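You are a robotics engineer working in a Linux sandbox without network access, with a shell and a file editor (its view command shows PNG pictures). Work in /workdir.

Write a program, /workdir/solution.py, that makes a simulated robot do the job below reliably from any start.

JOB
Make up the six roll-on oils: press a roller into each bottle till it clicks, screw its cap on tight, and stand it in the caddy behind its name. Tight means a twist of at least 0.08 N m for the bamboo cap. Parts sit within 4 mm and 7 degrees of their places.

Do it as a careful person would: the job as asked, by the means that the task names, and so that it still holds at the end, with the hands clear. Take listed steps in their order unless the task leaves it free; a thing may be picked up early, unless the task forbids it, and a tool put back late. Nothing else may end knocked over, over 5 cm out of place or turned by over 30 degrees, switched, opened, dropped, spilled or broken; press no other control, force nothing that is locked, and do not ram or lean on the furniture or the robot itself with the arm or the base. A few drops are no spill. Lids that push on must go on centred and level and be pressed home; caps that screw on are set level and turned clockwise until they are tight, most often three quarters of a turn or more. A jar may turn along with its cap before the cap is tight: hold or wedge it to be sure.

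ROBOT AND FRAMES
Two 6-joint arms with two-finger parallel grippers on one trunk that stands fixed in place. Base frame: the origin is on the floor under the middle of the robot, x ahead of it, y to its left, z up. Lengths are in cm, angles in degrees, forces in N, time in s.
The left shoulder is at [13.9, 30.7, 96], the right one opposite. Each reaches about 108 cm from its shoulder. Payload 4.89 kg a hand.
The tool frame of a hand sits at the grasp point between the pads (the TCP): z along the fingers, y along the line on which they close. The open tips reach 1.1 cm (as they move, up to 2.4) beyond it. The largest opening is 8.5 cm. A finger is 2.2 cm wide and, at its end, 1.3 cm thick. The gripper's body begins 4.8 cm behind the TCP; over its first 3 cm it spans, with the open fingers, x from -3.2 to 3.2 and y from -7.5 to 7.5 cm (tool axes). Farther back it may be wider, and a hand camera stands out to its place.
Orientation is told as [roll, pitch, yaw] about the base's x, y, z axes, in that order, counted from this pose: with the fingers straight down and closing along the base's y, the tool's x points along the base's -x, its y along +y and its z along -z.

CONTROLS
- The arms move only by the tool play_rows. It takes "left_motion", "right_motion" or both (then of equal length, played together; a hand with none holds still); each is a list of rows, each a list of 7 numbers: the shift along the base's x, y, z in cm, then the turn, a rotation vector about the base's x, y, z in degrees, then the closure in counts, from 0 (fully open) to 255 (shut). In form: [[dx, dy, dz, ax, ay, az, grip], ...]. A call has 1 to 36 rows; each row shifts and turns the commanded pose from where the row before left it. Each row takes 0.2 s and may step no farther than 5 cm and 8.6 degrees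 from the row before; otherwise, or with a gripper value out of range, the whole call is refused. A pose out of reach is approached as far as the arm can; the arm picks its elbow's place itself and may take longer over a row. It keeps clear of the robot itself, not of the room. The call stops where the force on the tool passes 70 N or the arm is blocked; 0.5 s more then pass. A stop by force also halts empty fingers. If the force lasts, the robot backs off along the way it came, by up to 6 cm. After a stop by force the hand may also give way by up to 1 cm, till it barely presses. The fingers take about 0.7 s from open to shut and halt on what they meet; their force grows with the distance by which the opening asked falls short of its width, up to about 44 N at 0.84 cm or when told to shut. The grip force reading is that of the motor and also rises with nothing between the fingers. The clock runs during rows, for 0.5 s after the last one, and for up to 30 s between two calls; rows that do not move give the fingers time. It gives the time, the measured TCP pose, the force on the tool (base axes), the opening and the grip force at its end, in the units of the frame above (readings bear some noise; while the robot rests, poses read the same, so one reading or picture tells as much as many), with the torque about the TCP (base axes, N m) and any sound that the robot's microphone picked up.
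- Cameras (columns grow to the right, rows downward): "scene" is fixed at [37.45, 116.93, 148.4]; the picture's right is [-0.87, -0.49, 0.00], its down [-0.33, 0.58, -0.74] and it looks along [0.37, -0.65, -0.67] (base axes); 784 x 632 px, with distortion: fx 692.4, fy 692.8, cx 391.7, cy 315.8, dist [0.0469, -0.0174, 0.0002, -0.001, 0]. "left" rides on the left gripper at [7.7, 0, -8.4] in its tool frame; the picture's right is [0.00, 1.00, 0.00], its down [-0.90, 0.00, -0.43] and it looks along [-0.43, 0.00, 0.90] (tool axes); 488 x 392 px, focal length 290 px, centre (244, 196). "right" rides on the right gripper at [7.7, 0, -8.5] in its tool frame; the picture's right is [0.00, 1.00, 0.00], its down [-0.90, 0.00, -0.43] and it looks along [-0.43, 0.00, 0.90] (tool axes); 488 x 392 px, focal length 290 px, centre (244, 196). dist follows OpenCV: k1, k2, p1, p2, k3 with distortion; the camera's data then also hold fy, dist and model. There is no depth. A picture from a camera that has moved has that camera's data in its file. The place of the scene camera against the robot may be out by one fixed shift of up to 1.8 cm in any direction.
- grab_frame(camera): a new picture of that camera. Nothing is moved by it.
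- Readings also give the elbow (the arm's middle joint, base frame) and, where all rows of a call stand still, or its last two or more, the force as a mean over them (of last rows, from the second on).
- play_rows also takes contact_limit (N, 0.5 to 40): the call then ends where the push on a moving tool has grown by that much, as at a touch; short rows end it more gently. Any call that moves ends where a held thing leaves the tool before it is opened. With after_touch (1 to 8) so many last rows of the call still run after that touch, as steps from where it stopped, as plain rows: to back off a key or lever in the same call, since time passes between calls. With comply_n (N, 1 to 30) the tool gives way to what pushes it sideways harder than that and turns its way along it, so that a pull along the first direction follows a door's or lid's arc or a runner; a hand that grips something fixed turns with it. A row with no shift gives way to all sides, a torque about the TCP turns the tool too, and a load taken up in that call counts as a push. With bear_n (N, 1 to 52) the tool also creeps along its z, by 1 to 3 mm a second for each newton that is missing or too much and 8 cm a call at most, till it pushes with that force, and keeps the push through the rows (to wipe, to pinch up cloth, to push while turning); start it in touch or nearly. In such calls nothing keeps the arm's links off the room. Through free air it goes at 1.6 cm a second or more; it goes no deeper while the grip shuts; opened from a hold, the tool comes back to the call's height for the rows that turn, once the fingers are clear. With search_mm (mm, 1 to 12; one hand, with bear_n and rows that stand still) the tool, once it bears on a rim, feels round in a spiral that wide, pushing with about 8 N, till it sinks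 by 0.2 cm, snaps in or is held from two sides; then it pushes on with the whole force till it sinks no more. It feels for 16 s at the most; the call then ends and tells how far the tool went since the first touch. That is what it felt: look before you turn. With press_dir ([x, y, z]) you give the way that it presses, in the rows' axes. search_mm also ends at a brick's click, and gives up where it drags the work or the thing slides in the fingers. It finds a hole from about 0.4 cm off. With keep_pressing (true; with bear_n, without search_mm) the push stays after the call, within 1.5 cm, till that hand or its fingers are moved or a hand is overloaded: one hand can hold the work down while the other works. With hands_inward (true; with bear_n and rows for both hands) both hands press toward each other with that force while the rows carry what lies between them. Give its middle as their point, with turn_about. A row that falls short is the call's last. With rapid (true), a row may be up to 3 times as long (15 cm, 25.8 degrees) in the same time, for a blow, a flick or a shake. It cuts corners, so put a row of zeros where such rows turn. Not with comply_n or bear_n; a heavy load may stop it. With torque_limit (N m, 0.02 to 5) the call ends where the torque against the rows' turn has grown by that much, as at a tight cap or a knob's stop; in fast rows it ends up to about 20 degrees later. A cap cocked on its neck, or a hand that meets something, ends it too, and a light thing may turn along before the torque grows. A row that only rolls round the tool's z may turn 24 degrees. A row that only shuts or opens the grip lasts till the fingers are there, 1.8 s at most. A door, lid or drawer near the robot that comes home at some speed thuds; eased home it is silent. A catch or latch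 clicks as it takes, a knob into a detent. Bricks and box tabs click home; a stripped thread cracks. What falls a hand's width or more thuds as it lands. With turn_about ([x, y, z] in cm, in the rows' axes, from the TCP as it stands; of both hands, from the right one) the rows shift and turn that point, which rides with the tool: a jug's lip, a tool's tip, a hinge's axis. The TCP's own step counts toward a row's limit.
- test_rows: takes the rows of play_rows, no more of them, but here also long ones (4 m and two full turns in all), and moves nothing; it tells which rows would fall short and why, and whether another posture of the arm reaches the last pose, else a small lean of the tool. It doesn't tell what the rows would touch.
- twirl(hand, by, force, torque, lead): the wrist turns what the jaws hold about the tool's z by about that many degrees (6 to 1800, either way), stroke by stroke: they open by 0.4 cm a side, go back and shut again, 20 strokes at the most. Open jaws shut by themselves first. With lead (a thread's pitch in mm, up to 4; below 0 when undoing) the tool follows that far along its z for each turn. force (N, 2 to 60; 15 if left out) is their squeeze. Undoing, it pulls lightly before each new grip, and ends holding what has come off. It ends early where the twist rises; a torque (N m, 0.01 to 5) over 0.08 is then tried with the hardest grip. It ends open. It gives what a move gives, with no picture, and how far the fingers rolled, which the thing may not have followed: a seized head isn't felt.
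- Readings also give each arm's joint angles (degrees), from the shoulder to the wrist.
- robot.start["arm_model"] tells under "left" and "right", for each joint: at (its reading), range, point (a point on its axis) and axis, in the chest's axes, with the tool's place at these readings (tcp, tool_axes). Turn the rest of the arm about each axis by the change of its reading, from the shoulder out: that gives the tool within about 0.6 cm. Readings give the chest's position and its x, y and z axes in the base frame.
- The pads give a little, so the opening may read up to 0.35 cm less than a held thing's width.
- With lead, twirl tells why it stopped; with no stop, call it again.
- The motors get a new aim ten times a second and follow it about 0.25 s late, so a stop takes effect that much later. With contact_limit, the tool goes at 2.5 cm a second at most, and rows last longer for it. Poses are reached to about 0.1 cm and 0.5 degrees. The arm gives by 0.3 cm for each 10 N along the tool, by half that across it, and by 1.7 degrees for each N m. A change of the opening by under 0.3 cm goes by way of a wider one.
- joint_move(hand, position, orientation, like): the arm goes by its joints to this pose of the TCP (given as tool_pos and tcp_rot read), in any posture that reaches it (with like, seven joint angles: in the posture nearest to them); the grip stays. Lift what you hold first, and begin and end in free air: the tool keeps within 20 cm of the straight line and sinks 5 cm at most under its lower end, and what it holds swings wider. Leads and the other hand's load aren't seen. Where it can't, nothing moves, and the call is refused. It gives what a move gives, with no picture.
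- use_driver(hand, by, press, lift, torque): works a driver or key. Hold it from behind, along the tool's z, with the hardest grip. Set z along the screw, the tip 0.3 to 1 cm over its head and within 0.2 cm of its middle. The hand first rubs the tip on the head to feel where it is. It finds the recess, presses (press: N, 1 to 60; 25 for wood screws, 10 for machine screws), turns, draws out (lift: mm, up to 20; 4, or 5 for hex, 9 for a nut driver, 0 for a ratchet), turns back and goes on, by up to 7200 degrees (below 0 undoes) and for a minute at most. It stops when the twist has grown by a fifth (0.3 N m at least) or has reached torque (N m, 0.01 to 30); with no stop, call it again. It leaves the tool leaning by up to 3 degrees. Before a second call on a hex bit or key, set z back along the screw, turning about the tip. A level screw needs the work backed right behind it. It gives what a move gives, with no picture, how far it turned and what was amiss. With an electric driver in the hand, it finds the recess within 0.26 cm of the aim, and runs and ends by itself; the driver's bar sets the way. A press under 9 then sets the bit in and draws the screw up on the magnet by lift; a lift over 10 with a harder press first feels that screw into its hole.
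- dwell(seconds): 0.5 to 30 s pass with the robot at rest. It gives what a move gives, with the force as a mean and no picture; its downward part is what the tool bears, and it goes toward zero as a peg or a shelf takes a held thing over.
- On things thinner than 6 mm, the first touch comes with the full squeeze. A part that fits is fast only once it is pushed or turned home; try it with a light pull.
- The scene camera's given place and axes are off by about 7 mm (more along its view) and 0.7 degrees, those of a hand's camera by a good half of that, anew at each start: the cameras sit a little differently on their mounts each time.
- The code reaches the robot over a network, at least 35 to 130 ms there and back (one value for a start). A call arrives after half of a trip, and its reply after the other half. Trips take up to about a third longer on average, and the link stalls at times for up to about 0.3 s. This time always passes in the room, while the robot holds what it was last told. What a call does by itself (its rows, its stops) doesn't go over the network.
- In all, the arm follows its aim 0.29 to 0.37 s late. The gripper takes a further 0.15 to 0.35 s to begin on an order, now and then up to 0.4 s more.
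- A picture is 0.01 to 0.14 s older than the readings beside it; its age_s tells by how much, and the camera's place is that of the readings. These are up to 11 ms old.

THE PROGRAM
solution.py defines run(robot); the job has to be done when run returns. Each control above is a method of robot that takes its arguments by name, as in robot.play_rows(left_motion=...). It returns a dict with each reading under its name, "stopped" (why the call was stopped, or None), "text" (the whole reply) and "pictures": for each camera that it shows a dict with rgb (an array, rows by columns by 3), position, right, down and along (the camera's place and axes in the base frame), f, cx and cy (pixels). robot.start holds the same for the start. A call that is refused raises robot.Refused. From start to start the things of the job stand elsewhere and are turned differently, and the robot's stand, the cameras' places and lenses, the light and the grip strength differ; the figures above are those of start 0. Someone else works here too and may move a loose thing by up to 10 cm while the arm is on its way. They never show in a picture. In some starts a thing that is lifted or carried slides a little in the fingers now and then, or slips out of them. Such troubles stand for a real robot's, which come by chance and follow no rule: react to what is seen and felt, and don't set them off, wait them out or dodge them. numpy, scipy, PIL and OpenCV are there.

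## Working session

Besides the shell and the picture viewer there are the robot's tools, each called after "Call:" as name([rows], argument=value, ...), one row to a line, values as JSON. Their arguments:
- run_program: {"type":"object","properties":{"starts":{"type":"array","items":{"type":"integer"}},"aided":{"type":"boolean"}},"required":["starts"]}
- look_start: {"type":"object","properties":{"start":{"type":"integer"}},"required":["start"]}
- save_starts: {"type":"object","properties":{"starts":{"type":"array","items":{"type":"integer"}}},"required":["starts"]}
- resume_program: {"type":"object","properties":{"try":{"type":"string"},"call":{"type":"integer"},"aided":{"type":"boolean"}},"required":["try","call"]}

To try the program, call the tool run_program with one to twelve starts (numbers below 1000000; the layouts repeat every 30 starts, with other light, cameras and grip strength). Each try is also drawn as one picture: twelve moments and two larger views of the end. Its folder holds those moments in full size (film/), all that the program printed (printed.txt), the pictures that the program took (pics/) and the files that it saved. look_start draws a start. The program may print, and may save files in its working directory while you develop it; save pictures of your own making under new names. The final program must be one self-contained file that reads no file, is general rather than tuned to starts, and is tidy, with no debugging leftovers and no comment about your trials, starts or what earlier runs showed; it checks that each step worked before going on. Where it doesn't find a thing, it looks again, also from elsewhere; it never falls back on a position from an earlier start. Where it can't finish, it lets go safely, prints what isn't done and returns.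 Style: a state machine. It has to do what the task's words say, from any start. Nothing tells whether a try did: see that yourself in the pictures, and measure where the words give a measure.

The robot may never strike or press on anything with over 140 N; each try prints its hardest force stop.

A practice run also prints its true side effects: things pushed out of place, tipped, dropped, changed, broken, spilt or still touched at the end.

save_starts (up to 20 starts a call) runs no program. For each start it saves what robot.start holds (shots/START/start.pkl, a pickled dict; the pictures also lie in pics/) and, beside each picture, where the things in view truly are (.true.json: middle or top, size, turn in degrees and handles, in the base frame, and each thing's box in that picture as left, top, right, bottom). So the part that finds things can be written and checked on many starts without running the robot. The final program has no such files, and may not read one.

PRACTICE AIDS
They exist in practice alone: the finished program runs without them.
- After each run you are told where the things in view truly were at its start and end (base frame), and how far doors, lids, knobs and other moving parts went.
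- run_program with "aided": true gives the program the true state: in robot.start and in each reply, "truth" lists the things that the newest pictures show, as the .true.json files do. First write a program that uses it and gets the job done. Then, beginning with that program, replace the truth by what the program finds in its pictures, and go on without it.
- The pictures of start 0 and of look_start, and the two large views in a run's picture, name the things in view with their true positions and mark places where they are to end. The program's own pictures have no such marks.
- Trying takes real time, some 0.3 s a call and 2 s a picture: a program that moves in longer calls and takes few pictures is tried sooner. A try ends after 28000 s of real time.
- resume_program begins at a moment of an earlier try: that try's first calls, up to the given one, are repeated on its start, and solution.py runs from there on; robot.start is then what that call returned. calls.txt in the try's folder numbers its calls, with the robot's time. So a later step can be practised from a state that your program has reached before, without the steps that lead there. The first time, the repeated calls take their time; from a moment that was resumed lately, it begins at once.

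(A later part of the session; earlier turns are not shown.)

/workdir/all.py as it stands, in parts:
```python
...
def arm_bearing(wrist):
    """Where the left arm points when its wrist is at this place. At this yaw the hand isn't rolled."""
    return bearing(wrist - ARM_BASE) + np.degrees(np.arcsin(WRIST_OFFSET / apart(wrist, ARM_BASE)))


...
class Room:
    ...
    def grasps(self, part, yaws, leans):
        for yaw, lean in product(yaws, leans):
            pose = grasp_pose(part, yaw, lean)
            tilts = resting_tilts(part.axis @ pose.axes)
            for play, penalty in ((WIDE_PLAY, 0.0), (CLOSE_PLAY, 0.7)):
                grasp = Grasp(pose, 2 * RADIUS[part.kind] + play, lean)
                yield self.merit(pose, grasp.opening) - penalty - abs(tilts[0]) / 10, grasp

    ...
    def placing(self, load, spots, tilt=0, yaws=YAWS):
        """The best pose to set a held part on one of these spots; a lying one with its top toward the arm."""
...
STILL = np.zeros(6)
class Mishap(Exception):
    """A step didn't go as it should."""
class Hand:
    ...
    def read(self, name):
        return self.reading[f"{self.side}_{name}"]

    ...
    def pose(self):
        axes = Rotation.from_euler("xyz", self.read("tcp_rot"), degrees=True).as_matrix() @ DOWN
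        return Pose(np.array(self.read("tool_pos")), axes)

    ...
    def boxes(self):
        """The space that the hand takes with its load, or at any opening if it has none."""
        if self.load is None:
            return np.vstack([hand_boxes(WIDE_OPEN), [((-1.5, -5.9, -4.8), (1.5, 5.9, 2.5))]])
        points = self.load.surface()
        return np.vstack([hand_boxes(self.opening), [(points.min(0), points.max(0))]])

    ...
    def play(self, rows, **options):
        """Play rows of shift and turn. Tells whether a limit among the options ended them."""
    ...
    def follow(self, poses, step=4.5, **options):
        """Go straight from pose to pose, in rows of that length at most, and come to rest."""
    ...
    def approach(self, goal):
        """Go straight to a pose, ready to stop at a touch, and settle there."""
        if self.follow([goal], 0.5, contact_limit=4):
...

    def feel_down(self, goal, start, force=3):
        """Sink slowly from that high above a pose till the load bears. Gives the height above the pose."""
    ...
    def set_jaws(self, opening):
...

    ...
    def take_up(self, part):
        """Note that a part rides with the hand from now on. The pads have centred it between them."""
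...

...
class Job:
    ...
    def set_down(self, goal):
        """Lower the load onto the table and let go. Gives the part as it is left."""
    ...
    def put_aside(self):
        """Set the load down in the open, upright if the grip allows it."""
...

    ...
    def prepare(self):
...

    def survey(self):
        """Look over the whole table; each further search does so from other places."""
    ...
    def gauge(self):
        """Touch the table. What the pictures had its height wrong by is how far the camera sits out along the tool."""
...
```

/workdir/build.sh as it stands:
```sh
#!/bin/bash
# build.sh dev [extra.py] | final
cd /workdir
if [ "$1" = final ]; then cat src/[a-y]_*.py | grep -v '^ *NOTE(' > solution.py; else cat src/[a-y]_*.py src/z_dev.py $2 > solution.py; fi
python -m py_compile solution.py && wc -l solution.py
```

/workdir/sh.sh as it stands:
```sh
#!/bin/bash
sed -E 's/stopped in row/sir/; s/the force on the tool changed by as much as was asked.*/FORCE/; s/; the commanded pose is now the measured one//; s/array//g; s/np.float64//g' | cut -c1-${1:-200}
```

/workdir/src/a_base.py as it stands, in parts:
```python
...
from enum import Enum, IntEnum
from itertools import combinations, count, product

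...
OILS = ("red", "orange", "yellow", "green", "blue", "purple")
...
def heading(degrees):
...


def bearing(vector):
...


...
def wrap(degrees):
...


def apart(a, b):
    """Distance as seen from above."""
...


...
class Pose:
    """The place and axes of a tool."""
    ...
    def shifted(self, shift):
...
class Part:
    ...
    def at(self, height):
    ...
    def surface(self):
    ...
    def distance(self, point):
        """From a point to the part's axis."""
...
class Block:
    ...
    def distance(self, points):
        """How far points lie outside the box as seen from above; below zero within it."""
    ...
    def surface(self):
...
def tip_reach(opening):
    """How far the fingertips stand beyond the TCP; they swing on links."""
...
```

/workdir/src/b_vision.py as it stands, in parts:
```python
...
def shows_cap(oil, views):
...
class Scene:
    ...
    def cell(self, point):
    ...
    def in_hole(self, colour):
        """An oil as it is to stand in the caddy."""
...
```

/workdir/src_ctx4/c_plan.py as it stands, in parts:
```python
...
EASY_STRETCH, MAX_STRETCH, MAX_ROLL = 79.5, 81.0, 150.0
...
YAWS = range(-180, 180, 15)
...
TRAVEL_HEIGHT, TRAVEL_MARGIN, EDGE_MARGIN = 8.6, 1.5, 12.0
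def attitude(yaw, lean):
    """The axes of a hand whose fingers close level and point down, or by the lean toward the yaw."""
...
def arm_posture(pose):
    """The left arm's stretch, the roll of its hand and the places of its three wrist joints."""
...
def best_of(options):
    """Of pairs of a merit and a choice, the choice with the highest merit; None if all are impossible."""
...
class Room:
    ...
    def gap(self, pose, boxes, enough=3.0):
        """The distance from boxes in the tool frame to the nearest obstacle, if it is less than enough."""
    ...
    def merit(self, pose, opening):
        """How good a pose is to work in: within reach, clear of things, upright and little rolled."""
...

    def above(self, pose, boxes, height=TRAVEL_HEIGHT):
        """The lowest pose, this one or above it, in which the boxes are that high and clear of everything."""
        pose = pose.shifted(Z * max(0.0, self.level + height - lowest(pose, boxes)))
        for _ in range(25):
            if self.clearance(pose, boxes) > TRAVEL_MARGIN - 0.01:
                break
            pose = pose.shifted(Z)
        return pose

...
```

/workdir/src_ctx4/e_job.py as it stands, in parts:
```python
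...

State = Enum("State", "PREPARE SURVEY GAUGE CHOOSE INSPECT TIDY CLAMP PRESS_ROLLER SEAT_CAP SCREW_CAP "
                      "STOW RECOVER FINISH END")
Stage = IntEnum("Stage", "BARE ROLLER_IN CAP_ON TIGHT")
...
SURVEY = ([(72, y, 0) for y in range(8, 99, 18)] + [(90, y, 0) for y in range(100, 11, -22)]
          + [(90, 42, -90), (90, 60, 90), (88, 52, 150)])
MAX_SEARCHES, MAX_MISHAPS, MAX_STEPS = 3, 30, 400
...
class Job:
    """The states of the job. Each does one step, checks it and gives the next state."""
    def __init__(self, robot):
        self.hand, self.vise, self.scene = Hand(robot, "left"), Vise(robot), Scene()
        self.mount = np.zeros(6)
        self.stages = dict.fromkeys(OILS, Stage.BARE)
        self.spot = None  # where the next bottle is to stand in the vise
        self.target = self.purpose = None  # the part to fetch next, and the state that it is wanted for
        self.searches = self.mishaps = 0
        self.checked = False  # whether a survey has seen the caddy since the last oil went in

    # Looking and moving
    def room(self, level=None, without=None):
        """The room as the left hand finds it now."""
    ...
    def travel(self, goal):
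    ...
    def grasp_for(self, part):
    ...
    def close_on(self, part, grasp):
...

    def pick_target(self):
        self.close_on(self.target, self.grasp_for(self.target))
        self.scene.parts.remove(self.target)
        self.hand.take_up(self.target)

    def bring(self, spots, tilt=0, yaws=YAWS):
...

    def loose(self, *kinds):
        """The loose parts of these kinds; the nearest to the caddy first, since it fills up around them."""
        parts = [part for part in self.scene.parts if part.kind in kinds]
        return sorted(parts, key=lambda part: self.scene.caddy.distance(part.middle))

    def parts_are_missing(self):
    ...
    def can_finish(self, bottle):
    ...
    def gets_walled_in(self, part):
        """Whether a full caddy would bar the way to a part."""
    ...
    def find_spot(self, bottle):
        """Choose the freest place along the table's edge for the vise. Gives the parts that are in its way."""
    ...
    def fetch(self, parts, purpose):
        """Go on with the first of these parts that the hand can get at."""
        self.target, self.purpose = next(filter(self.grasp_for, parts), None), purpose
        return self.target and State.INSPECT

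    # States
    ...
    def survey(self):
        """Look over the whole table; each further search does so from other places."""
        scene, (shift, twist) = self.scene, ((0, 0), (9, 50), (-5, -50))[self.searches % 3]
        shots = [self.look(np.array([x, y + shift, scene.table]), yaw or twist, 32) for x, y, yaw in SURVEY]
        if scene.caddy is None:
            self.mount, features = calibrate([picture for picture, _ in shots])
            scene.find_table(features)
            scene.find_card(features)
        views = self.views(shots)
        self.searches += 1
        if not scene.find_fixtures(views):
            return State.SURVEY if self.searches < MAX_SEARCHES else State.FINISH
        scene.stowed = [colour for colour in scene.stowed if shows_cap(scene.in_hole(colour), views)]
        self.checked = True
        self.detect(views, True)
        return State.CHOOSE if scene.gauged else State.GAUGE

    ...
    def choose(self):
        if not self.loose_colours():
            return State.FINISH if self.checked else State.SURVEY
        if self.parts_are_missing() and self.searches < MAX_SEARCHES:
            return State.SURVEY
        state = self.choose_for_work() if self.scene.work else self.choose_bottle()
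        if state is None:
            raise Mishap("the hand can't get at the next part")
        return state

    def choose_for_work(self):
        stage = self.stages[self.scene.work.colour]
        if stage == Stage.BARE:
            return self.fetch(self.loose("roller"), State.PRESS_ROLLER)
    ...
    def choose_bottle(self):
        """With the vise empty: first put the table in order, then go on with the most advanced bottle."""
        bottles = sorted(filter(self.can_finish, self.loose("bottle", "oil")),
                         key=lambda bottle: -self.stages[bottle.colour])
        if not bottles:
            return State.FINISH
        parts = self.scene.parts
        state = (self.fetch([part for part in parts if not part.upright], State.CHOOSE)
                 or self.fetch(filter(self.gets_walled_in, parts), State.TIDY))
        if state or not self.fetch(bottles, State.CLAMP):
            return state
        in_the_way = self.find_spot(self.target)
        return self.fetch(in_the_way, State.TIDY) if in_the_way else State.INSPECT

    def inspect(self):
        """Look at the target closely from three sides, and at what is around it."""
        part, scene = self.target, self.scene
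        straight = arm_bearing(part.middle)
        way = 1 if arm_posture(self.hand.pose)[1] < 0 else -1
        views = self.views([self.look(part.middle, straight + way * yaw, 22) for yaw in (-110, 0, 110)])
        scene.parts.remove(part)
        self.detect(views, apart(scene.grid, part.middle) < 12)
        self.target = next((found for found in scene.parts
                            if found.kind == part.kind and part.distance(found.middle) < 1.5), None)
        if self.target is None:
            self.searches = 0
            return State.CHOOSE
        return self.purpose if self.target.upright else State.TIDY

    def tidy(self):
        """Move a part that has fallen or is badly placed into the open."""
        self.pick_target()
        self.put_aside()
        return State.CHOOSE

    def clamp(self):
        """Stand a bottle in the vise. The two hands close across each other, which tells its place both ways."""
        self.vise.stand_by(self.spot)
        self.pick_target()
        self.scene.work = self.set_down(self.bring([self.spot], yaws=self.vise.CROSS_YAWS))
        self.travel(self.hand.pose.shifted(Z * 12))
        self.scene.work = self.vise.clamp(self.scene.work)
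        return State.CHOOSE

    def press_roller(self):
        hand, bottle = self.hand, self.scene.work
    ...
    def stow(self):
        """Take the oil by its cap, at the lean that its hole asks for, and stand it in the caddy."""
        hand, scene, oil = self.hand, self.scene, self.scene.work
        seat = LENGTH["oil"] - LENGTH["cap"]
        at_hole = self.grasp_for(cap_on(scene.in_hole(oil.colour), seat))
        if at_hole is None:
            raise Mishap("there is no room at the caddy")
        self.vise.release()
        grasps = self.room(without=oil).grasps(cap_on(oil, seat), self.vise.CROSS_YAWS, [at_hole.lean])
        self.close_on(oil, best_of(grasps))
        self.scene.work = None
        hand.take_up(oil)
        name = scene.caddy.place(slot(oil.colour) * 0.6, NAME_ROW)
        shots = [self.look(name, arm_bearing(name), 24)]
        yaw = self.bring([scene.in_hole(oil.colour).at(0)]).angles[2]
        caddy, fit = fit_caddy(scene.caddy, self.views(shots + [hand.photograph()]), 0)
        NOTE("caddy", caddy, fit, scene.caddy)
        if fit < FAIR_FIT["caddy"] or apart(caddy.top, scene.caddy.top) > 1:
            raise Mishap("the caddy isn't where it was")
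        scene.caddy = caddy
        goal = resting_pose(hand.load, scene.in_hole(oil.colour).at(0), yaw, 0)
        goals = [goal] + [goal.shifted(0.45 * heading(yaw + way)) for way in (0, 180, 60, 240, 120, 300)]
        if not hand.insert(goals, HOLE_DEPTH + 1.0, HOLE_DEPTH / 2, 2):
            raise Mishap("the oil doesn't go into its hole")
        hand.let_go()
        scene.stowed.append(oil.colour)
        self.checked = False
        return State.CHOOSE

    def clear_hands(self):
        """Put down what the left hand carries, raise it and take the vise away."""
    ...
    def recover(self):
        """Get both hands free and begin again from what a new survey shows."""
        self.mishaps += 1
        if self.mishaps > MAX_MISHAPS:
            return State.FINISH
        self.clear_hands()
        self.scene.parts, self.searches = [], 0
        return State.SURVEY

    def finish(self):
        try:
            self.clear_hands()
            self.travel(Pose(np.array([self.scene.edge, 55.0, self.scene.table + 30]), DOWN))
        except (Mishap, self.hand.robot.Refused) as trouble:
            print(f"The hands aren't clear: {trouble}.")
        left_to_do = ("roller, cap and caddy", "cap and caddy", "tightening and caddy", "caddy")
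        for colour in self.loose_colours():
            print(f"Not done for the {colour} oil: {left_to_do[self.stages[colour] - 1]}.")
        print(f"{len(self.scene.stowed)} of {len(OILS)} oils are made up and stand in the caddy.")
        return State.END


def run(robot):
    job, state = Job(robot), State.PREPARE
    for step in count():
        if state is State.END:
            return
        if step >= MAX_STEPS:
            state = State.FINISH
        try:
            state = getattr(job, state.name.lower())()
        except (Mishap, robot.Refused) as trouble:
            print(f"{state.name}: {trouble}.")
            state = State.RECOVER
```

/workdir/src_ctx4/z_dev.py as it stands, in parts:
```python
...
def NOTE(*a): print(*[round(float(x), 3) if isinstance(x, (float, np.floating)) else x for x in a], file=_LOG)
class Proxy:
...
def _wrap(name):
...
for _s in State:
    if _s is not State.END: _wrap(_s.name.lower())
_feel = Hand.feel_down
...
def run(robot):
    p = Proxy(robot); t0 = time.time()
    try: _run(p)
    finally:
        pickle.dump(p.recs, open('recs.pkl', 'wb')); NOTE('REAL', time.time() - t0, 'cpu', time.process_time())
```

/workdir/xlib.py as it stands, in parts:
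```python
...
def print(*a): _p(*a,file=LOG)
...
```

```bash
cd /workdir && python - <<'E'
def sub(p,*pairs):
    s=open(p).read()
    for a,b in pairs:
        assert s.count(a)==1,(p,a,s.count(a))
        s=s.replace(a,b)
    open(p,'w').write(s)
sub('src/a_base.py',("from itertools import combinations, count, product","from itertools import combinations, product, takewhile"))
sub('src/c_plan.py',
('''    def above(self, pose, boxes''','''    def nudging(self, part):
        """A pose with the shut fingertips on top of a part, and the stroke that rolls it toward the open."""
        way = max(map(heading, YAWS), key=lambda way: self.tree.query(part.surface() + 2 * way)[0].min())
        top = np.r_[part.middle[:2], part.surface()[:, 2].max() + tip_reach(0)]
        strokes = [(Pose(top + lead * way, attitude(yaw, 0)), 2 * (1.0 - lead) * way)
                   for lead, yaw in product((-0.6, 0.0, 0.5), YAWS)]
        return best_of((self.merit(pose, 0) + np.linalg.norm(stroke), (pose, stroke)) for pose, stroke in strokes)

    def slides(self, start, boxes):
        """This pose and those that the hand can get to from it in a level line away from the robot."""
        def is_free(pose):
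            return self.gap(pose, boxes) > 0.6 and arm_posture(pose)[0] < EASY_STRETCH

        yield start
        for way in range(-60, 61, 15):
            yield from takewhile(is_free, (start.shifted(heading(way) * length) for length in range(1, 12)))

    def above(self, pose, boxes'''))
sub('src/e_job.py',
('''"PREPARE SURVEY GAUGE CHOOSE INSPECT TIDY CLAMP PRESS_ROLLER SEAT_CAP SCREW_CAP "
                      "STOW RECOVER FINISH END")''','''"PREPARE SURVEY GAUGE CHOOSE INSPECT NUDGE TIDY CLAMP PRESS_ROLLER SEAT_CAP SCREW_CAP "
                      "STOW RECOVER FINISH END")'''),
('''        self.searches = self.mishaps = 0
''','''        self.searches = self.mishaps = 0
        self.setbacks = []  # where the targets were that a step failed with
'''),
('''    def pick_target(self):
        self.close_on(self.target, self.grasp_for(self.target))
        self.scene.parts.remove(self.target)
        self.hand.take_up(self.target)
''','''    def lift(self, part):
        """Take up the part in the fingers. Near the table's edge it stays low till a fall would end on the table."""
        self.hand.take_up(part)
        start = self.hand.pose.shifted(Z)

        def worth(pose):
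            inland = self.scene.inland[self.scene.cell(pose.position)]
            return min(inland, EDGE_MARGIN) - apart(pose.position, start.position) / 5

        end = max(self.room().slides(start, self.hand.boxes()), key=worth)
        if end is not start:
            self.hand.follow([start, end], 2.0)

    def pick_target(self):
        self.close_on(self.target, self.grasp_for(self.target))
        self.scene.parts.remove(self.target)
        self.lift(self.target)
'''),
('''    def loose(self, *kinds):
        """The loose parts of these kinds; the nearest to the caddy first, since it fills up around them."""
        parts = [part for part in self.scene.parts if part.kind in kinds]
        return sorted(parts, key=lambda part: self.scene.caddy.distance(part.middle))
''','''    def failures(self, part):
        return sum(part.distance(place) < 1.5 for place in self.setbacks)

    def loose(self, *kinds):
        """The loose parts of these kinds; the nearest to the caddy first, since it fills up around them."""
        parts = [part for part in self.scene.parts if part.kind in kinds]
        return sorted(parts, key=lambda part: (self.failures(part), self.scene.caddy.distance(part.middle)))
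'''),
('''        """Go on with the first of these parts that the hand can get at."""
        self.target, self.purpose = next(filter(self.grasp_for, parts), None), purpose
        return self.target and State.INSPECT
''','''        """Go on with the first of these parts that the hand can get at, or else with the very first."""
        self.target, self.purpose = next(filter(self.grasp_for, parts), parts[0]), purpose
        return State.INSPECT
'''),
('''        scene.stowed = [colour for colour in scene.stowed if shows_cap(scene.in_hole(colour), views)]
''','''        scene.stowed = [colour for colour in OILS
                        if self.stages[colour] == Stage.TIGHT and shows_cap(scene.in_hole(colour), views)]
'''),
('''        state = self.choose_for_work() if self.scene.work else self.choose_bottle()
        if state is None:
            raise Mishap("the hand can't get at the next part")
        return state

    def choose_for_work(self):
        stage = self.stages[self.scene.work.colour]
''','''        return self.choose_for_work() if self.scene.work else self.choose_bottle()

    def choose_for_work(self):
        stage = self.stages[self.scene.work.colour]
        if not self.can_finish(self.scene.work):
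            raise Mishap("a roller or a cap is missing")
'''),
('''        bottles = sorted(filter(self.can_finish, self.loose("bottle", "oil")),
                         key=lambda bottle: -self.stages[bottle.colour])
        if not bottles:
            return State.FINISH
        parts = self.scene.parts
        state = (self.fetch([part for part in parts if not part.upright], State.CHOOSE)
                 or self.fetch(filter(self.gets_walled_in, parts), State.TIDY))
        if state or not self.fetch(bottles, State.CLAMP):
            return state
        in_the_way = self.find_spot(self.target)
''','''        bottles = sorted(filter(self.can_finish, self.loose("bottle", "oil")),
                         key=lambda bottle: (self.failures(bottle) // 2, -self.stages[bottle.colour]))
        if not bottles:
            return State.FINISH
        parts = [part for part in self.scene.parts if self.failures(part) < 2]
        if fallen := [part for part in parts if not part.upright]:
            return self.fetch(fallen, State.CHOOSE)
        if hemmed := [part for part in parts if self.gets_walled_in(part) and self.grasp_for(part)]:
            return self.fetch(hemmed, State.TIDY)
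        self.fetch(bottles, State.CLAMP)
        in_the_way = self.find_spot(self.target)
'''),
('''            self.searches = 0
            return State.CHOOSE
        return self.purpose if self.target.upright else State.TIDY
''','''            self.searches = 0
            return State.CHOOSE
        if self.grasp_for(self.target) is None:
            return State.NUDGE
        return self.purpose if self.target.upright else State.TIDY

    def nudge(self):
        """Roll a part that the fingers can't get round away from what is next to it."""
        nudging = self.room(self.target.floor, self.target).nudging(self.target)
        if nudging is None:
            raise Mishap(f"the hand can't get at the {self.target.kind}")
        start, stroke = nudging
        self.travel(start)
        self.hand.set_jaws(0)
        if abs(self.hand.feel_down(start, 1.2, force=2)) > 0.7:
            raise Mishap(f"the fingertips didn't find the {self.target.kind}")
        self.hand.play([np.r_[stroke / 10, 0, 0, 0]] * 10 + [STILL] * 2, bear_n=2)
        self.purpose = State.CHOOSE
        return State.INSPECT
'''),
('''        self.scene.work = None
        hand.take_up(oil)
''','''        self.scene.work = None
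        self.lift(oil)
'''),
('''        self.clear_hands()
        self.scene.parts, self.searches = [], 0
''','''        if self.target:
            self.setbacks.append(self.target.middle)
        self.clear_hands()
        self.scene.parts, self.searches, self.target = [], 0, None
'''),
('''    job, state = Job(robot), State.PREPARE
    for step in count():
        if state is State.END:
            return
        if step >= MAX_STEPS:
            state = State.FINISH
        try:
            state = getattr(job, state.name.lower())()
        except (Mishap, robot.Refused) as trouble:
            print(f"{state.name}: {trouble}.")
            state = State.RECOVER
''','''    job, state = Job(robot), State.PREPARE
    for _ in range(MAX_STEPS):
        try:
            state = getattr(job, state.name.lower())()
        except (Mishap, robot.Refused) as trouble:
            print(f"{state.name}: {trouble}.")
            state = State.RECOVER
        if state is State.FINISH:
            break
    job.finish()
'''),
('''stand in the caddy.")
        return State.END
''','''stand in the caddy.")
'''),
('"STOW RECOVER FINISH END")','"STOW RECOVER FINISH")'),
)
s=open('src/z_dev.py').read()
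s=s.replace('''    if _s is not State.END: _wrap(_s.name.lower())''','''    _wrap(_s.name.lower())''')
open('src/z_dev.py','w').write(s)
E
cat dry.py | head -80; python --version
```

```text
from load import *
import traceback
S.NOTE=lambda *a:None
class Fake:
    class Refused(Exception): pass
    def __init__(s):
        s.p={'left':S.Pose(np.array([50.,56,106]),S.DOWN),'right':S.Pose(np.array([56.,1,102]),S.DOWN)}; s.w={'left':8.5,'right':8.5}; s.t=0; s.bad=0; s.start=s.rep(); s.turn=0
    def rep(s,stop=None,text=''):
        d=dict(stopped=stop,text=text)
        for h in s.p: d.update({h+'_tool_pos':s.p[h].position,h+'_tcp_rot':s.p[h].angles,h+'_gripper_width':s.w[h],h+'_wrist_torque':[0,0,.3]})
        return d
    def play_rows(s,**kw):
        h='left' if 'left_motion' in kw else 'right'; rows=kw[h+'_motion']; assert len(rows)<=36; stop=None
        for r in rows:
            r=np.array(r); assert np.linalg.norm(r[:3])<=5 and (np.linalg.norm(r[3:6])<=8.6 or np.abs(r[:5]).max()==0),r
            s.p[h]=S.Pose(s.p[h].position+r[:3],S.Rotation.from_rotvec(r[3:6],degrees=True).as_matrix()@s.p[h].axes); s.t+=.2
            if h=='left':
                a=S.arm_posture(s.p[h])
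                if a[0]>82.5 or abs(a[1])>172: s.bad+=1; s.why=(STATE,s.p[h].position,s.p[h].angles,a[:2])
            if 'torque_limit' in kw:
                s.turn-=r[5]; s.p[h].position[2]+=r[5]/1200
                if s.turn>720: stop='torque'; s.turn=0; break
        s.t+=.6
        w=8.5*(1-rows[-1][6]/255); s.w[h]=max(w,s.thing if h=='left' else 2.6) if w<2.1 else w
        return s.rep(stop,'heard: snap')
    def joint_move(s,hand,position,orientation,like):
        s.p[hand]=S.Pose(np.array(position),S.Rotation.from_euler('xyz',orientation,degrees=True).as_matrix()@S.DOWN); return s.rep()
    def grab_frame(s,camera): s.t+=.2; return dict(pictures={camera:None})
sq=S.Hand.squeeze
def squeeze(s,kind,opening=0): s.robot.thing=2*S.RADIUS[kind]; sq(s,kind,opening)
S.Hand.squeeze=squeeze
def feel(s,goal,start,force=3): s.follow([goal]); LEAN.append(round(S.upright_lean(goal.axes[2]))); return 0
S.Hand.feel_down=feel
S.Job.gauge=lambda s:(setattr(s.scene,"gauged",True),S.State.CHOOSE)[1]
S.Job.views=lambda s,shots:[]
S.Job.detect=lambda s,v,a:s.scene.parts.append(s.target) if a is not True else s.scene.parts.extend(s.truth)
S.calibrate=lambda p:(np.zeros(6),None); S.shows_cap=lambda *a:True; S.fit_caddy=lambda c,v,f:(c,1)
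for d in DIRS[int(sys.argv[1])::2]:
    sc=pickle.load(open(d+'/scene.pkl','rb')); r=Fake(); j=S.Job(r); j.truth=sc.parts; LEAN=[]
    def ff(v,j=j,sc=sc):
        for k in ('table','edge','inland','card','caddy','board'): setattr(j.scene,k,getattr(sc,k))
        return True
    j.scene.find_table=j.scene.find_card=lambda f:None; j.scene.find_fixtures=ff; j.parts_are_missing=lambda:False
    st=S.State.PREPARE; seq=[]; t0=time.time(); spots=[]
    while st is not S.State.END and len(seq)<200:
        STATE=st.name
        if st is S.State.TIDY: print('  tidy',j.target.kind,j.target.middle,round(j.target.tilt),j.purpose)
        if st is S.State.CLAMP: spots.append(j.spot[:2].round().tolist())
        try: was=st; st=getattr(j,st.name.lower())(); seq.append(st)
        except S.Mishap as e: print('  MISHAP',st,e); break
        if was is S.State.SURVEY: j.truth=[]
    print(d,len(seq),'sim',round(r.t),'cpu',round(time.time()-t0),'bad',r.bad,r.bad and r.why,LEAN,spots[0],spots[-1])
Python 3.13.15
```

```bash
cd /workdir && cat > /tmp/nudge.py <<'E'

def _lay(job, block, sides):
    h, sc = job.hand, job.scene
    # take a bottle leaning, lay it beside the block, push it home
    best = None
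    for b in job.loose('bottle'):
        if not b.upright: continue
        opts = [o for o in job.room(b.floor, b).grasps(b, YAWS, [35]) if o[0] > -np.inf]
        if opts:
            best = b, best_of(opts); break
    b, g = best
    job.close_on(b, g); sc.parts.remove(b); job.lift(b)
    room = job.room()
    others = KDTree(np.vstack([p.surface() for p in sc.parts] + [sc.card])[:, :2])
    cands = []
    for side in sides:
        n = heading(block.yaw + side); half = block.size[0 if side % 180 == 0 else 1] / 2; span = block.size[1 if side % 180 == 0 else 0] / 2
        t = heading(block.yaw + side + 90)
        for along in np.arange(-span + 3, span - 2.9, 1.0):
            for d in (3.5, 4.5, 5.5):
                spot = (block.top + n * (half + d) + t * along) * [1, 1, 0] + Z * sc.table
                lane = np.array([spot + t * a + n * c for a in (-4, 0, 4) for c in (-d + 1, 0, 2, 4)])
                free = others.query(lane[:, :2])[0].min()
                if free < 0.5: continue
                goal = room.placing(h.load, [spot], -90, (bearing(t), bearing(-t)))
                if goal: cands.append((min(free, 3) - d / 3, spot, n, t, d, goal))
    if not cands:
        NOTE('no lane'); job.put_aside(); return
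    _, spot, n, t, d, goal = max(cands, key=lambda c: c[0])
    job.travel(goal); part = job.set_down(goal); sc.parts.append(part)
    yaw = min((bearing(n), bearing(-n)), key=lambda y: abs(wrap(y - arm_bearing(spot))))
    start = Pose(spot + n * 3.2 + Z * (0.5 + tip_reach(1.5)), attitude(yaw, 0))
    job.travel(start); h.set_jaws(1.5); h.approach(start)
    h.follow([start.shifted(-n * (d + 1))], 0.3, contact_limit=3)
    h.follow([h.pose.shifted(n * 1.0)], 0.3)
    sc.parts[-1] = replace(part, middle=part.middle - n * (d - 1.3))
    NOTE('LAID', sc.parts[-1])

def run(robot):
    p = Proxy(robot); job = Job(p)
    try:
        job.prepare(); job.survey(); job.gauge()
        for block, sides in ((job.scene.caddy, (-90, 0, 180)), (job.scene.board, (0, 90, 180, 270))):
            try: _lay(job, block, sides)
            except Mishap as e: NOTE('setup', e); job.clear_hands()
        state = State.RECOVER; job.target = None
        for _ in range(40):
            try: state = getattr(job, state.name.lower())()
            except Mishap as e: state = State.RECOVER
            if state in (State.FINISH, State.CLAMP) or job.mishaps > 3: break
        job.finish()
    finally:
        pickle.dump(p.recs, open('recs.pkl', 'wb'))
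E
./build.sh dev /tmp/nudge.py
```

```text
1585 solution.py
```

Call:
run_program(starts=[0,1,2,3], aided=true)

```text
start 0: the program ran to its end; ended at 823 s after 338 calls; force stops 0; side effects: none; picture: runs/015_start0/film.png
truly, at the start (base frame, cm): walnut oil caddy middle [91.2, 49.1, 75.6], turned -76.0 degrees; red roll-on bottle middle [77.2, 55.4, 77.7], turned -46.0 degrees; orange roll-on bottle middle [65.9, 48.5, 77.7], turned 58.0 degrees; yellow roll-on bottle middle [73.1, 47.9, 77.7], turned 28.0 degrees; green roll-on bottle middle [79.8, 41.8, 77.7], turned 107.0 degrees; blue roll-on bottle middle [66.8, 57.6, 77.7], turned -114.0 degrees; purple roll-on bottle middle [75.2, 60.9, 77.7], turned -91.0 degrees; roller insert middle [63.6, 73.8, 75.1], turned -122.0 degrees; bamboo cap middle [72.9, 29.1, 75.6], turned -96.0 degrees; roller insert middle [80.1, 60.6, 75.1], turned 129.0 degrees; bamboo cap middle [67.0, 30.8, 75.6], turned -120.0 degrees; roller insert middle [92.6, 73.6, 75.1], turned 145.0 degrees; bamboo cap middle [73.8, 13.0, 75.6], turned -70.0 degrees; roller insert middle [92.8, 77.1, 75.1], turned -95.0 degrees; bamboo cap middle [67.6, 43.1, 75.6], turned -103.0 degrees; roller insert middle [83.2, 97.0, 75.1], turned 85.0 degrees
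truly, at the end (base frame, cm): walnut oil caddy middle [91.4, 49.1, 75.6], turned -75.0 degrees; red roll-on bottle middle [80.0, 29.1, 77.7], turned 94.0 degrees; orange roll-on bottle middle [65.9, 48.5, 77.7], turned 58.0 degrees; yellow roll-on bottle middle [73.1, 47.9, 77.7], turned 28.0 degrees; green roll-on bottle middle [79.8, 41.8, 77.7], turned 107.0 degrees; blue roll-on bottle middle [66.8, 57.6, 77.7], turned -114.0 degrees; purple roll-on bottle middle [74.0, 56.0, 77.7], turned -111.0 degrees; roller insert middle [63.6, 73.8, 75.1], turned -122.0 degrees; bamboo cap middle [72.8, 29.0, 75.6], turned -96.0 degrees; roller insert middle [80.1, 60.6, 75.1], turned 129.0 degrees; bamboo cap middle [67.0, 30.8, 75.6], turned -120.0 degrees; roller insert middle [92.6, 73.6, 75.1], turned 145.0 degrees; bamboo cap middle [73.8, 13.0, 75.6], turned -70.0 degrees; roller insert middle [92.8, 77.1, 75.1], turned -95.0 degrees; bamboo cap middle [67.6, 43.1, 75.6], turned -103.0 degrees; roller insert middle [83.2, 97.0, 75.1], turned 85.0 degrees
Not done for the red oil: roller, cap and caddy.
Not done for the orange oil: roller, cap and caddy.
Not done for the yellow oil: roller, cap and caddy.
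Not done for the green oil: roller, cap and caddy.
Not done for the blue oil: roller, cap and caddy.
Not done for the purple oil: roller, cap and caddy.
0 of 6 oils are made up and stand in the caddy.

start 1: the program ran to its end; ended at 363 s after 158 calls; force stops 0; side effects: none; picture: runs/015_start1/film.png
truly, at the start (base frame, cm): walnut oil caddy middle [93.2, 49.8, 75.6], turned -89.0 degrees; red roll-on bottle middle [83.0, 38.3, 77.7], turned -101.0 degrees; orange roll-on bottle middle [75.3, 69.3, 77.7], turned -91.0 degrees; yellow roll-on bottle middle [76.4, 43.0, 77.7], turned 74.0 degrees; green roll-on bottle middle [75.5, 35.8, 77.7], turned -84.0 degrees; blue roll-on bottle middle [73.6, 49.6, 77.7], turned -78.0 degrees; purple roll-on bottle middle [72.1, 56.0, 77.7], turned -49.0 degrees; roller insert middle [91.7, 71.8, 75.1], turned -22.0 degrees; bamboo cap middle [70.0, 39.4, 75.6], turned -72.0 degrees; roller insert middle [68.3, 60.4, 75.1], turned -44.0 degrees; bamboo cap middle [68.7, 29.7, 75.6], turned -54.0 degrees; roller insert middle [81.1, 51.2, 75.1], turned 96.0 degrees; bamboo cap middle [74.7, 13.1, 75.6], turned 104.0 degrees; roller insert middle [66.1, 87.7, 75.1], turned 47.0 degrees; bamboo cap middle [77.8, 30.3, 75.6], turned -63.0 degrees; roller insert middle [87.5, 74.2, 75.1], turned -26.0 degrees
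truly, at the end (base frame, cm): walnut oil caddy middle [93.2, 49.8, 75.6], turned -89.0 degrees; red roll-on bottle middle [73.9, 23.1, 77.7], turned 154.0 degrees; orange roll-on bottle middle [75.3, 69.3, 77.7], turned -91.0 degrees; yellow roll-on bottle middle [74.4, 87.4, 75.3], turned 90.0 degrees; green roll-on bottle middle [75.5, 35.8, 77.7], turned -84.0 degrees; blue roll-on bottle middle [73.6, 49.6, 77.7], turned -78.0 degrees; purple roll-on bottle middle [72.1, 56.0, 77.7], turned -49.0 degrees; roller insert middle [91.7, 71.8, 75.1], turned -22.0 degrees; bamboo cap middle [70.0, 39.4, 75.6], turned -72.0 degrees; roller insert middle [68.3, 60.4, 75.1], turned -44.0 degrees; bamboo cap middle [68.7, 29.7, 75.6], turned -54.0 degrees; roller insert middle [81.1, 51.2, 75.1], turned 96.0 degrees; bamboo cap middle [74.7, 13.1, 75.6], turned 104.0 degrees; roller insert middle [66.1, 87.7, 75.1], turned 47.0 degrees; bamboo cap middle [77.8, 30.3, 75.6], turned -63.0 degrees; roller insert middle [87.5, 74.2, 75.1], turned -26.0 degrees
Not done for the red oil: roller, cap and caddy.
Not done for the orange oil: roller, cap and caddy.
Not done for the yellow oil: roller, cap and caddy.
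Not done for the green oil: roller, cap and caddy.
Not done for the blue oil: roller, cap and caddy.
Not done for the purple oil: roller, cap and caddy.
0 of 6 oils are made up and stand in the caddy.

start 2: the program ran to its end; ended at 404 s after 180 calls; force stops 0; side effects: none; picture: runs/015_start2/film.png
truly, at the start (base frame, cm): walnut oil caddy middle [93.1, 49.0, 75.6], turned -106.0 degrees; red roll-on bottle middle [79.4, 56.6, 77.7], turned -61.0 degrees; orange roll-on bottle middle [66.2, 64.6, 77.7], turned 147.0 degrees; yellow roll-on bottle middle [78.4, 43.8, 77.7], turned 108.0 degrees; green roll-on bottle middle [76.6, 37.3, 77.7], turned -55.0 degrees; blue roll-on bottle middle [73.1, 65.5, 77.7], turned -98.0 degrees; purple roll-on bottle middle [78.8, 63.8, 77.7], turned -83.0 degrees; roller insert middle [86.9, 74.7, 75.1], turned -60.0 degrees; bamboo cap middle [67.3, 34.4, 75.6], turned -71.0 degrees; roller insert middle [87.8, 84.9, 75.1], turned -128.0 degrees; bamboo cap middle [66.0, 26.6, 75.6], turned -125.0 degrees; roller insert middle [69.2, 52.1, 75.1], turned -52.0 degrees; bamboo cap middle [68.6, 16.6, 75.6], turned -61.0 degrees; roller insert middle [64.4, 51.8, 75.1], turned 20.0 degrees; bamboo cap middle [75.4, 28.1, 75.6], turned -91.0 degrees; roller insert middle [92.3, 74.8, 75.1], turned -119.0 degrees
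truly, at the end (base frame, cm): walnut oil caddy middle [93.0, 49.0, 75.6], turned -106.0 degrees; red roll-on bottle middle [79.4, 56.6, 77.7], turned -61.0 degrees; orange roll-on bottle middle [66.2, 64.6, 77.7], turned 147.0 degrees; yellow roll-on bottle middle [74.2, 87.3, 75.3], turned -90.0 degrees; green roll-on bottle middle [77.0, 41.0, 77.7], turned -176.0 degrees; blue roll-on bottle middle [73.1, 65.5, 77.7], turned -98.0 degrees; purple roll-on bottle middle [78.8, 63.8, 77.7], turned -83.0 degrees; roller insert middle [86.9, 74.7, 75.1], turned -60.0 degrees; bamboo cap middle [67.3, 34.4, 75.6], turned -71.0 degrees; roller insert middle [87.8, 84.9, 75.1], turned -128.0 degrees; bamboo cap middle [66.0, 26.6, 75.6], turned -125.0 degrees; roller insert middle [69.2, 52.1, 75.1], turned -52.0 degrees; bamboo cap middle [68.6, 16.6, 75.6], turned -61.0 degrees; roller insert middle [64.4, 51.8, 75.1], turned 20.0 degrees; bamboo cap middle [75.4, 28.1, 75.6], turned -91.0 degrees; roller insert middle [92.3, 74.8, 75.1], turned -119.0 degrees
Not done for the red oil: roller, cap and caddy.
Not done for the orange oil: roller, cap and caddy.
Not done for the yellow oil: roller, cap and caddy.
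Not done for the green oil: roller, cap and caddy.
Not done for the blue oil: roller, cap and caddy.
Not done for the purple oil: roller, cap and caddy.
0 of 6 oils are made up and stand in the caddy.

start 3: the program ran to its end; ended at 413 s after 175 calls; force stops 0; side effects: none; picture: runs/015_start3/film.png
truly, at the start (base frame, cm): walnut oil caddy middle [87.1, 50.1, 75.6], turned -90.0 degrees; red roll-on bottle middle [78.5, 52.6, 77.7], turned -69.0 degrees; orange roll-on bottle middle [71.0, 61.9, 77.7], turned -126.0 degrees; yellow roll-on bottle middle [79.3, 41.2, 77.7], turned 106.0 degrees; green roll-on bottle middle [73.1, 43.2, 77.7], turned -120.0 degrees; blue roll-on bottle middle [66.7, 47.2, 77.7], turned -133.0 degrees; purple roll-on bottle middle [86.0, 71.3, 77.7], turned -17.0 degrees; roller insert middle [73.9, 56.9, 75.1], turned -123.0 degrees; bamboo cap middle [68.5, 30.3, 75.6], turned -25.0 degrees; roller insert middle [95.2, 52.7, 75.1], turned -177.0 degrees; bamboo cap middle [85.5, 18.3, 75.6], turned 175.0 degrees; roller insert middle [66.6, 73.0, 75.1], turned -103.0 degrees; bamboo cap middle [71.8, 15.7, 75.6], turned -79.0 degrees; roller insert middle [97.4, 73.5, 75.1], turned 63.0 degrees; bamboo cap middle [77.3, 30.8, 75.6], turned -114.0 degrees; roller insert middle [71.5, 51.5, 75.1], turned -13.0 degrees
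truly, at the end (base frame, cm): walnut oil caddy middle [87.1, 50.1, 75.6], turned -90.0 degrees; red roll-on bottle middle [78.5, 52.6, 77.7], turned -69.0 degrees; orange roll-on bottle middle [71.0, 61.9, 77.7], turned -126.0 degrees; yellow roll-on bottle middle [74.1, 23.1, 77.7], turned 27.0 degrees; green roll-on bottle middle [73.1, 43.2, 77.7], turned -120.0 degrees; blue roll-on bottle middle [66.7, 47.2, 77.7], turned -133.0 degrees; purple roll-on bottle middle [77.0, 67.8, 77.7], turned -47.0 degrees; roller insert middle [73.9, 56.9, 75.1], turned -123.0 degrees; bamboo cap middle [68.5, 30.3, 75.6], turned -25.0 degrees; roller insert middle [95.2, 52.7, 75.1], turned -177.0 degrees; bamboo cap middle [85.5, 18.3, 75.6], turned 175.0 degrees; roller insert middle [66.6, 73.0, 75.1], turned -103.0 degrees; bamboo cap middle [71.8, 15.7, 75.6], turned -79.0 degrees; roller insert middle [97.4, 73.5, 75.1], turned 63.0 degrees; bamboo cap middle [77.3, 30.8, 75.6], turned -114.0 degrees; roller insert middle [71.5, 51.5, 75.1], turned -13.0 degrees
Not done for the red oil: roller, cap and caddy.
Not done for the orange oil: roller, cap and caddy.
Not done for the yellow oil: roller, cap and caddy.
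Not done for the green oil: roller, cap and caddy.
Not done for the blue oil: roller, cap and caddy.
Not done for the purple oil: roller, cap and caddy.
0 of 6 oils are made up and stand in the caddy.
```

```bash
cd /workdir; for k in 0 1 2 3; do echo "--- $k"; grep -v '^  #' runs/015_start$k/log.txt | sed -E 's/mount.*stowed//' | ./sh.sh 330 | sed 's/  */ /g'; done
```

```text
--- 0
== prepare call 0 None None
== survey call 2 None None
SCENE [6, 6, 6, 0] table 73.839 edge 59.5 [] fallen [] cpu 14.213
== gauge call 30 None None
FEEL None 0.129 xy [0.04 0.09] lean 0 click False
TABLE 73.968 [ 0.01 -0.24 -0.96 -0.02 0.1 -0.34]
FEEL bottle -0.035 xy [0. 0.] lean -55 click False
LAID Part(kind='bottle', middle=([89.16, 34.77, 75.22]), axis=([ 0.24, -0.97, 0. ]), colour='red', floor=(73.96832192447006))
FEEL bottle 0.097 xy [-0.03 -0.05] lean -55 click False
LAID Part(kind='bottle', middle=([73.98, 88.74, 75.37]), axis=([-1., 0., -0.]), colour='purple', floor=(73.96832192447006))
== recover call 70 None None
== survey call 72 None None
SCENE [6, 6, 5, 0] table 73.968 edge 59.5 [] fallen [Part(kind='bottle', middle=([89.25, 34.65, 75.27]), axis=([ 0.26, -0.97, 0. ]), colour='red', floor=(73.96832192447006))] cpu 12.826
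== survey call 101 None None
SCENE [6, 6, 5, 0] table 73.968 edge 59.5 [] fallen [Part(kind='bottle', middle=([89.25, 34.65, 75.27]), axis=([ 0.26, -0.97, 0. ]), colour='red', floor=(73.96832192447006))] cpu 13.91
== survey call 129 None None
SCENE [6, 6, 5, 0] table 73.968 edge 59.5 [] fallen [Part(kind='bottle', middle=([89.25, 34.65, 75.27]), axis=([ 0.26, -0.97, 0. ]), colour='red', floor=(73.96832192447006))] cpu 10.044
== inspect call 157 None ('bottle', 'red', ([89.25, 34.65, 75.27]))
FOUND ('bottle', 'red', ([89.31, 34.63, 75.27]), 90, ('red ro', 'err', ([-0.09, -0.07, -0.03]), 'tilt', 90)) cpu 2.338
== nudge call 163 None ('bottle', 'red', ([89.31, 34.63, 75.27]))
FEEL None -0.07 xy [ 0.01 -0.02] lean 0 click False
== inspect call 169 None ('bottle', 'red', ([89.31, 34.63, 75.27]))
FOUND ('bottle', 'red', ([88.35, 34.4 , 75.27]), 90, ('red ro', 'err', ([-0.05, -0.1 , -0.03]), 'tilt', 90)) cpu 2.92
== nudge call 176 None ('bottle', 'red', ([88.35, 34.4 , 75.27]))
FEEL None -0.06 xy [-0.04 -0.1 ] lean 0 click False
== inspect call 181 None ('bottle', 'red', ([88.35, 34.4 , 75.27]))
FOUND None cpu 2.55
== survey call 188 None None
SCENE [6, 6, 5, 0] table 73.968 edge 59.5 [] fallen [Part(kind='bottle', middle=([86.89, 34.02, 75.27]), axis=([ 0.26, -0.97, 0. ]), colour='red', floor=(73.96832192447006))] cpu 11.869
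== survey call 216 None None
SCENE [6, 6, 6, 0] table 73.968 edge 59.5 [] fallen [Part(kind='bottle', middle=([86.89, 34.02, 75.27]), axis=([ 0.26, -0.97, 0. ]), colour='red', floor=(73.96832192447006)), Part(kind='bottle', middle=([73.78, 87.62, 75.27]), axis=([-1. , 0.02, 0. ]), colour='purple', floor=(73.96832192447006))] cpu 13.827
== inspect call 244 None ('bottle', 'red', ([86.89, 34.02, 75.27]))
FOUND ('bottle', 'red', ([86.89, 34.04, 75.27]), 90, ('red ro', 'err', ([-0.11, -0.06, -0.03]), 'tilt', 90)) cpu 2.683
== tidy call 250 None ('bottle', 'red', ([86.89, 34.04, 75.27]))
FEEL bottle -0.01 xy [0.05 0.07] lean 0 click False
== inspect call 260 None ('bottle', 'red', ([80.05, 29.06, 75.26]))
FOUND ('bottle', 'red', ([79.87, 29.11, 75.27]), 90, ('red ro', 'err', ([-0.23, 0.11, -0.03]), 'tilt', 90)) cpu 2.137
== tidy call 267 None ('bottle', 'red', ([79.87, 29.11, 75.27]))
FEEL bottle 0.299 xy [0.03 0.11] lean -55 click False
== inspect call 280 None ('bottle', 'purple', ([73.78, 87.62, 75.27]))
FOUND ('bottle', 'purple', ([73.75, 87.63, 75.27]), 90, ('purple', 'err', ([-0.15, 0.03, -0.03]), 'tilt', 90)) cpu 2.482
== nudge call 287 None ('bottle', 'purple', ([73.75, 87.63, 75.27]))
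FEEL None -0.06 xy [-0.05 -0.07] lean 0 click False
== inspect call 293 None ('bottle', 'purple', ([73.75, 87.63, 75.27]))
FOUND ('bottle', 'purple', ([73.75, 89.02, 75.27]), 90, ('purple', 'err', ([-0.25, -0.08, -0.03]), 'tilt', 90)) cpu 2.262
== nudge call 300 None ('bottle', 'purple', ([73.75, 89.02, 75.27]))
FEEL None -0.07 xy [0.05 0.08] lean 0 click False
== inspect call 305 None ('bottle', 'purple', ([73.75, 89.02, 75.27]))
FOUND None cpu 2.406
== inspect call 312 None ('bottle', 'purple', ([73.78, 91.58, 75.27]))
FOUND ('bottle', 'purple', ([73.77, 91.6 , 75.27]), 90, ('purple', 'err', ([-0.23, 0. , -0.03]), 'tilt', 90)) cpu 2.601
== tidy call 318 None ('bottle', 'purple', ([73.77, 91.6 , 75.27]))
FEEL bottle 0.267 xy [0. 0.01] lean -55 click False
== inspect call 329 None ('bottle', 'green', ([79.7 , 41.83, 77.67]))
FOUND ('bottle', 'green', ([79.67, 41.8 , 77.67]), 0, ('green ', 'err', ([-0.12, 0. , -0.03]), 'tilt', 0)) cpu 1.796
== finish call 336 None ('bottle', 'green', ([79.67, 41.8 , 77.67]))
--- 1
== prepare call 0 None None
== survey call 2 None None
SCENE [6, 6, 6, 0] table 74.034 edge 59.5 [] fallen [] cpu 15.179
== gauge call 30 None None
FEEL None -0.046 xy [-0.08 -0.04] lean 0 click False
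TABLE 73.988 [0.08 0.12 0.29 0.3 0.33 0.14]
no lane
FEEL bottle -0.01 xy [-0.06 0.15] lean 35 click False
FEEL bottle -0.022 xy [ 0.1 -0.11] lean -55 click False
LAID Part(kind='bottle', middle=([74.35, 88.7 , 75.27]), axis=([-1., -0., -0.]), colour='yellow', floor=(73.98832192447006))
== recover call 63 None None
== survey call 65 None None
SCENE [6, 6, 5, 0] table 73.988 edge 59.5 [] fallen [] cpu 13.505
== survey call 94 None None
SCENE [6, 6, 5, 0] table 73.988 edge 59.75 [] fallen [] cpu 10.66
== survey call 122 None None
SCENE [6, 6, 5, 0] table 73.988 edge 59.75 [] fallen [] cpu 10.101
== inspect call 150 None ('bottle', 'orange', ([75.35, 69.38, 77.69]))
FOUND ('bottle', 'orange', ([75.4 , 69.35, 77.69]), 0, ('orange', 'err', ([ 0.1 , 0.05, -0.01]), 'tilt', 0)) cpu 2.04
== finish call 156 None ('bottle', 'orange', ([75.4 , 69.35, 77.69]))
--- 2
== prepare call 0 None None
== survey call 2 None None
SCENE [6, 6, 6, 0] table 74.289 edge 59.5 [] fallen [] cpu 13.048
== gauge call 30 None None
FEEL None -0.311 xy [-0.03 0.05] lean 0 click False
TABLE 73.978 [ 0.04 -0.2 0.32 -0.2 0.14 -0.1 ]
FEEL bottle -0.038 xy [-0.1 -0.11] lean -55 click False
setup the left hand didn't get to its place
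FEEL bottle 0.023 xy [ 0.01 -0.01] lean -55 click False
LAID Part(kind='bottle', middle=([74.01, 88.8 , 75.31]), axis=([-1., -0., -0.]), colour='yellow', floor=(73.97832192447007))
== recover call 68 None None
== survey call 70 None None
SCENE [6, 6, 5, 0] table 73.978 edge 59.5 [] fallen [Part(kind='bottle', middle=([99.43, 70.96, 75.28]), axis=([-0.96, 0.28, 0. ]), colour='green', floor=(73.97832192447007))] cpu 12.733
== survey call 99 None None
SCENE [6, 6, 5, 0] table 73.978 edge 59.75 [] fallen [Part(kind='bottle', middle=([99.43, 70.96, 75.28]), axis=([-0.96, 0.28, 0. ]), colour='green', floor=(73.97832192447007))] cpu 12.371
== survey call 127 None None
SCENE [6, 6, 5, 0] table 73.978 edge 59.5 [] fallen [Part(kind='bottle', middle=([99.43, 70.96, 75.28]), axis=([-0.96, 0.28, 0. ]), colour='green', floor=(73.97832192447007))] cpu 10.341
== inspect call 155 None ('bottle', 'green', ([99.43, 70.96, 75.28]))
FOUND ('bottle', 'green', ([99.46, 70.94, 75.28]), 90, ('green ', 'err', ([-0.04, -0.06, -0.02]), 'tilt', 90)) cpu 2.24
== tidy call 161 None ('bottle', 'green', ([99.46, 70.94, 75.28]))
FEEL bottle 0.089 xy [ 0.04 -0.05] lean -55 click False
== inspect call 171 None ('bottle', 'green', ([77.03, 40.92, 77.68]))
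FOUND ('bottle', 'green', ([77.05, 40.92, 77.68]), 0, ('green ', 'err', ([ 0.05, -0.08, -0.02]), 'tilt', 0)) cpu 1.608
== finish call 178 None ('bottle', 'green', ([77.05, 40.92, 77.68]))
--- 3
== prepare call 0 None None
== survey call 2 None None
SCENE [6, 6, 6, 0] table 74.056 edge 59.5 [] fallen [] cpu 15.347
== gauge call 30 None None
FEEL None -0.088 xy [0.01 0.06] lean 0 click False
TABLE 73.968 [ 0.31 0.1 0.01 -0.01 -0.18 0.07]
no lane
FEEL bottle 0.0 xy [ 0.02 -0.06] lean 35 click False
FEEL bottle 0.052 xy [0.03 0.03] lean -55 click False
LAID Part(kind='bottle', middle=([74.03, 88.83, 75.32]), axis=([-1., 0., -0.]), colour='yellow', floor=(73.96832192447006))
== recover call 64 None None
== survey call 66 None None
SCENE [6, 6, 5, 0] table 73.968 edge 59.5 [] fallen [] cpu 13.601
== survey call 95 None None
SCENE [6, 6, 6, 0] table 73.968 edge 59.5 [] fallen [Part(kind='bottle', middle=([73.78, 87.45, 75.27]), axis=([-1. , -0.03, 0. ]), colour='yellow', floor=(73.96832192447006))] cpu 10.742
== inspect call 123 None ('bottle', 'yellow', ([73.78, 87.45, 75.27]))
FOUND ('bottle', 'yellow', ([73.78, 87.4 , 75.27]), 90, ('yellow', 'err', ([-0.12, 0.1 , -0.03]), 'tilt', 90)) cpu 2.658
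== nudge call 129 None ('bottle', 'yellow', ([73.78, 87.4 , 75.27]))
FEEL None -0.08 xy [-0.07 -0.01] lean 0 click False
== inspect call 137 None ('bottle', 'yellow', ([73.78, 87.4 , 75.27]))
FOUND ('bottle', 'yellow', ([73.73, 88.8 , 75.27]), 90, ('yellow', 'err', ([-0.17, 0. , -0.03]), 'tilt', 90)) cpu 2.158
== nudge call 144 None ('bottle', 'yellow', ([73.73, 88.8 , 75.27]))
FEEL None -0.06 xy [-0.07 0.01] lean 0 click False
== inspect call 149 None ('bottle', 'yellow', ([73.73, 88.8 , 75.27]))
FOUND ('bottle', 'yellow', ([73.73, 90.2 , 75.27]), 90, ('yellow', 'err', ([-0.17, -0. , -0.03]), 'tilt', 90)) cpu 2.358
== tidy call 156 None ('bottle', 'yellow', ([73.73, 90.2 , 75.27]))
FEEL bottle 0.247 xy [0.1 0.05] lean -55 click False
== inspect call 166 None ('bottle', 'red', ([78.4 , 52.65, 77.67]))
FOUND ('bottle', 'red', ([78.45, 52.6 , 77.67]), 0, ('red ro', 'err', ([-0.05, -0. , -0.03]), 'tilt', 0)) cpu 1.778
== finish call 173 None ('bottle', 'red', ([78.45, 52.6 , 77.67]))
```

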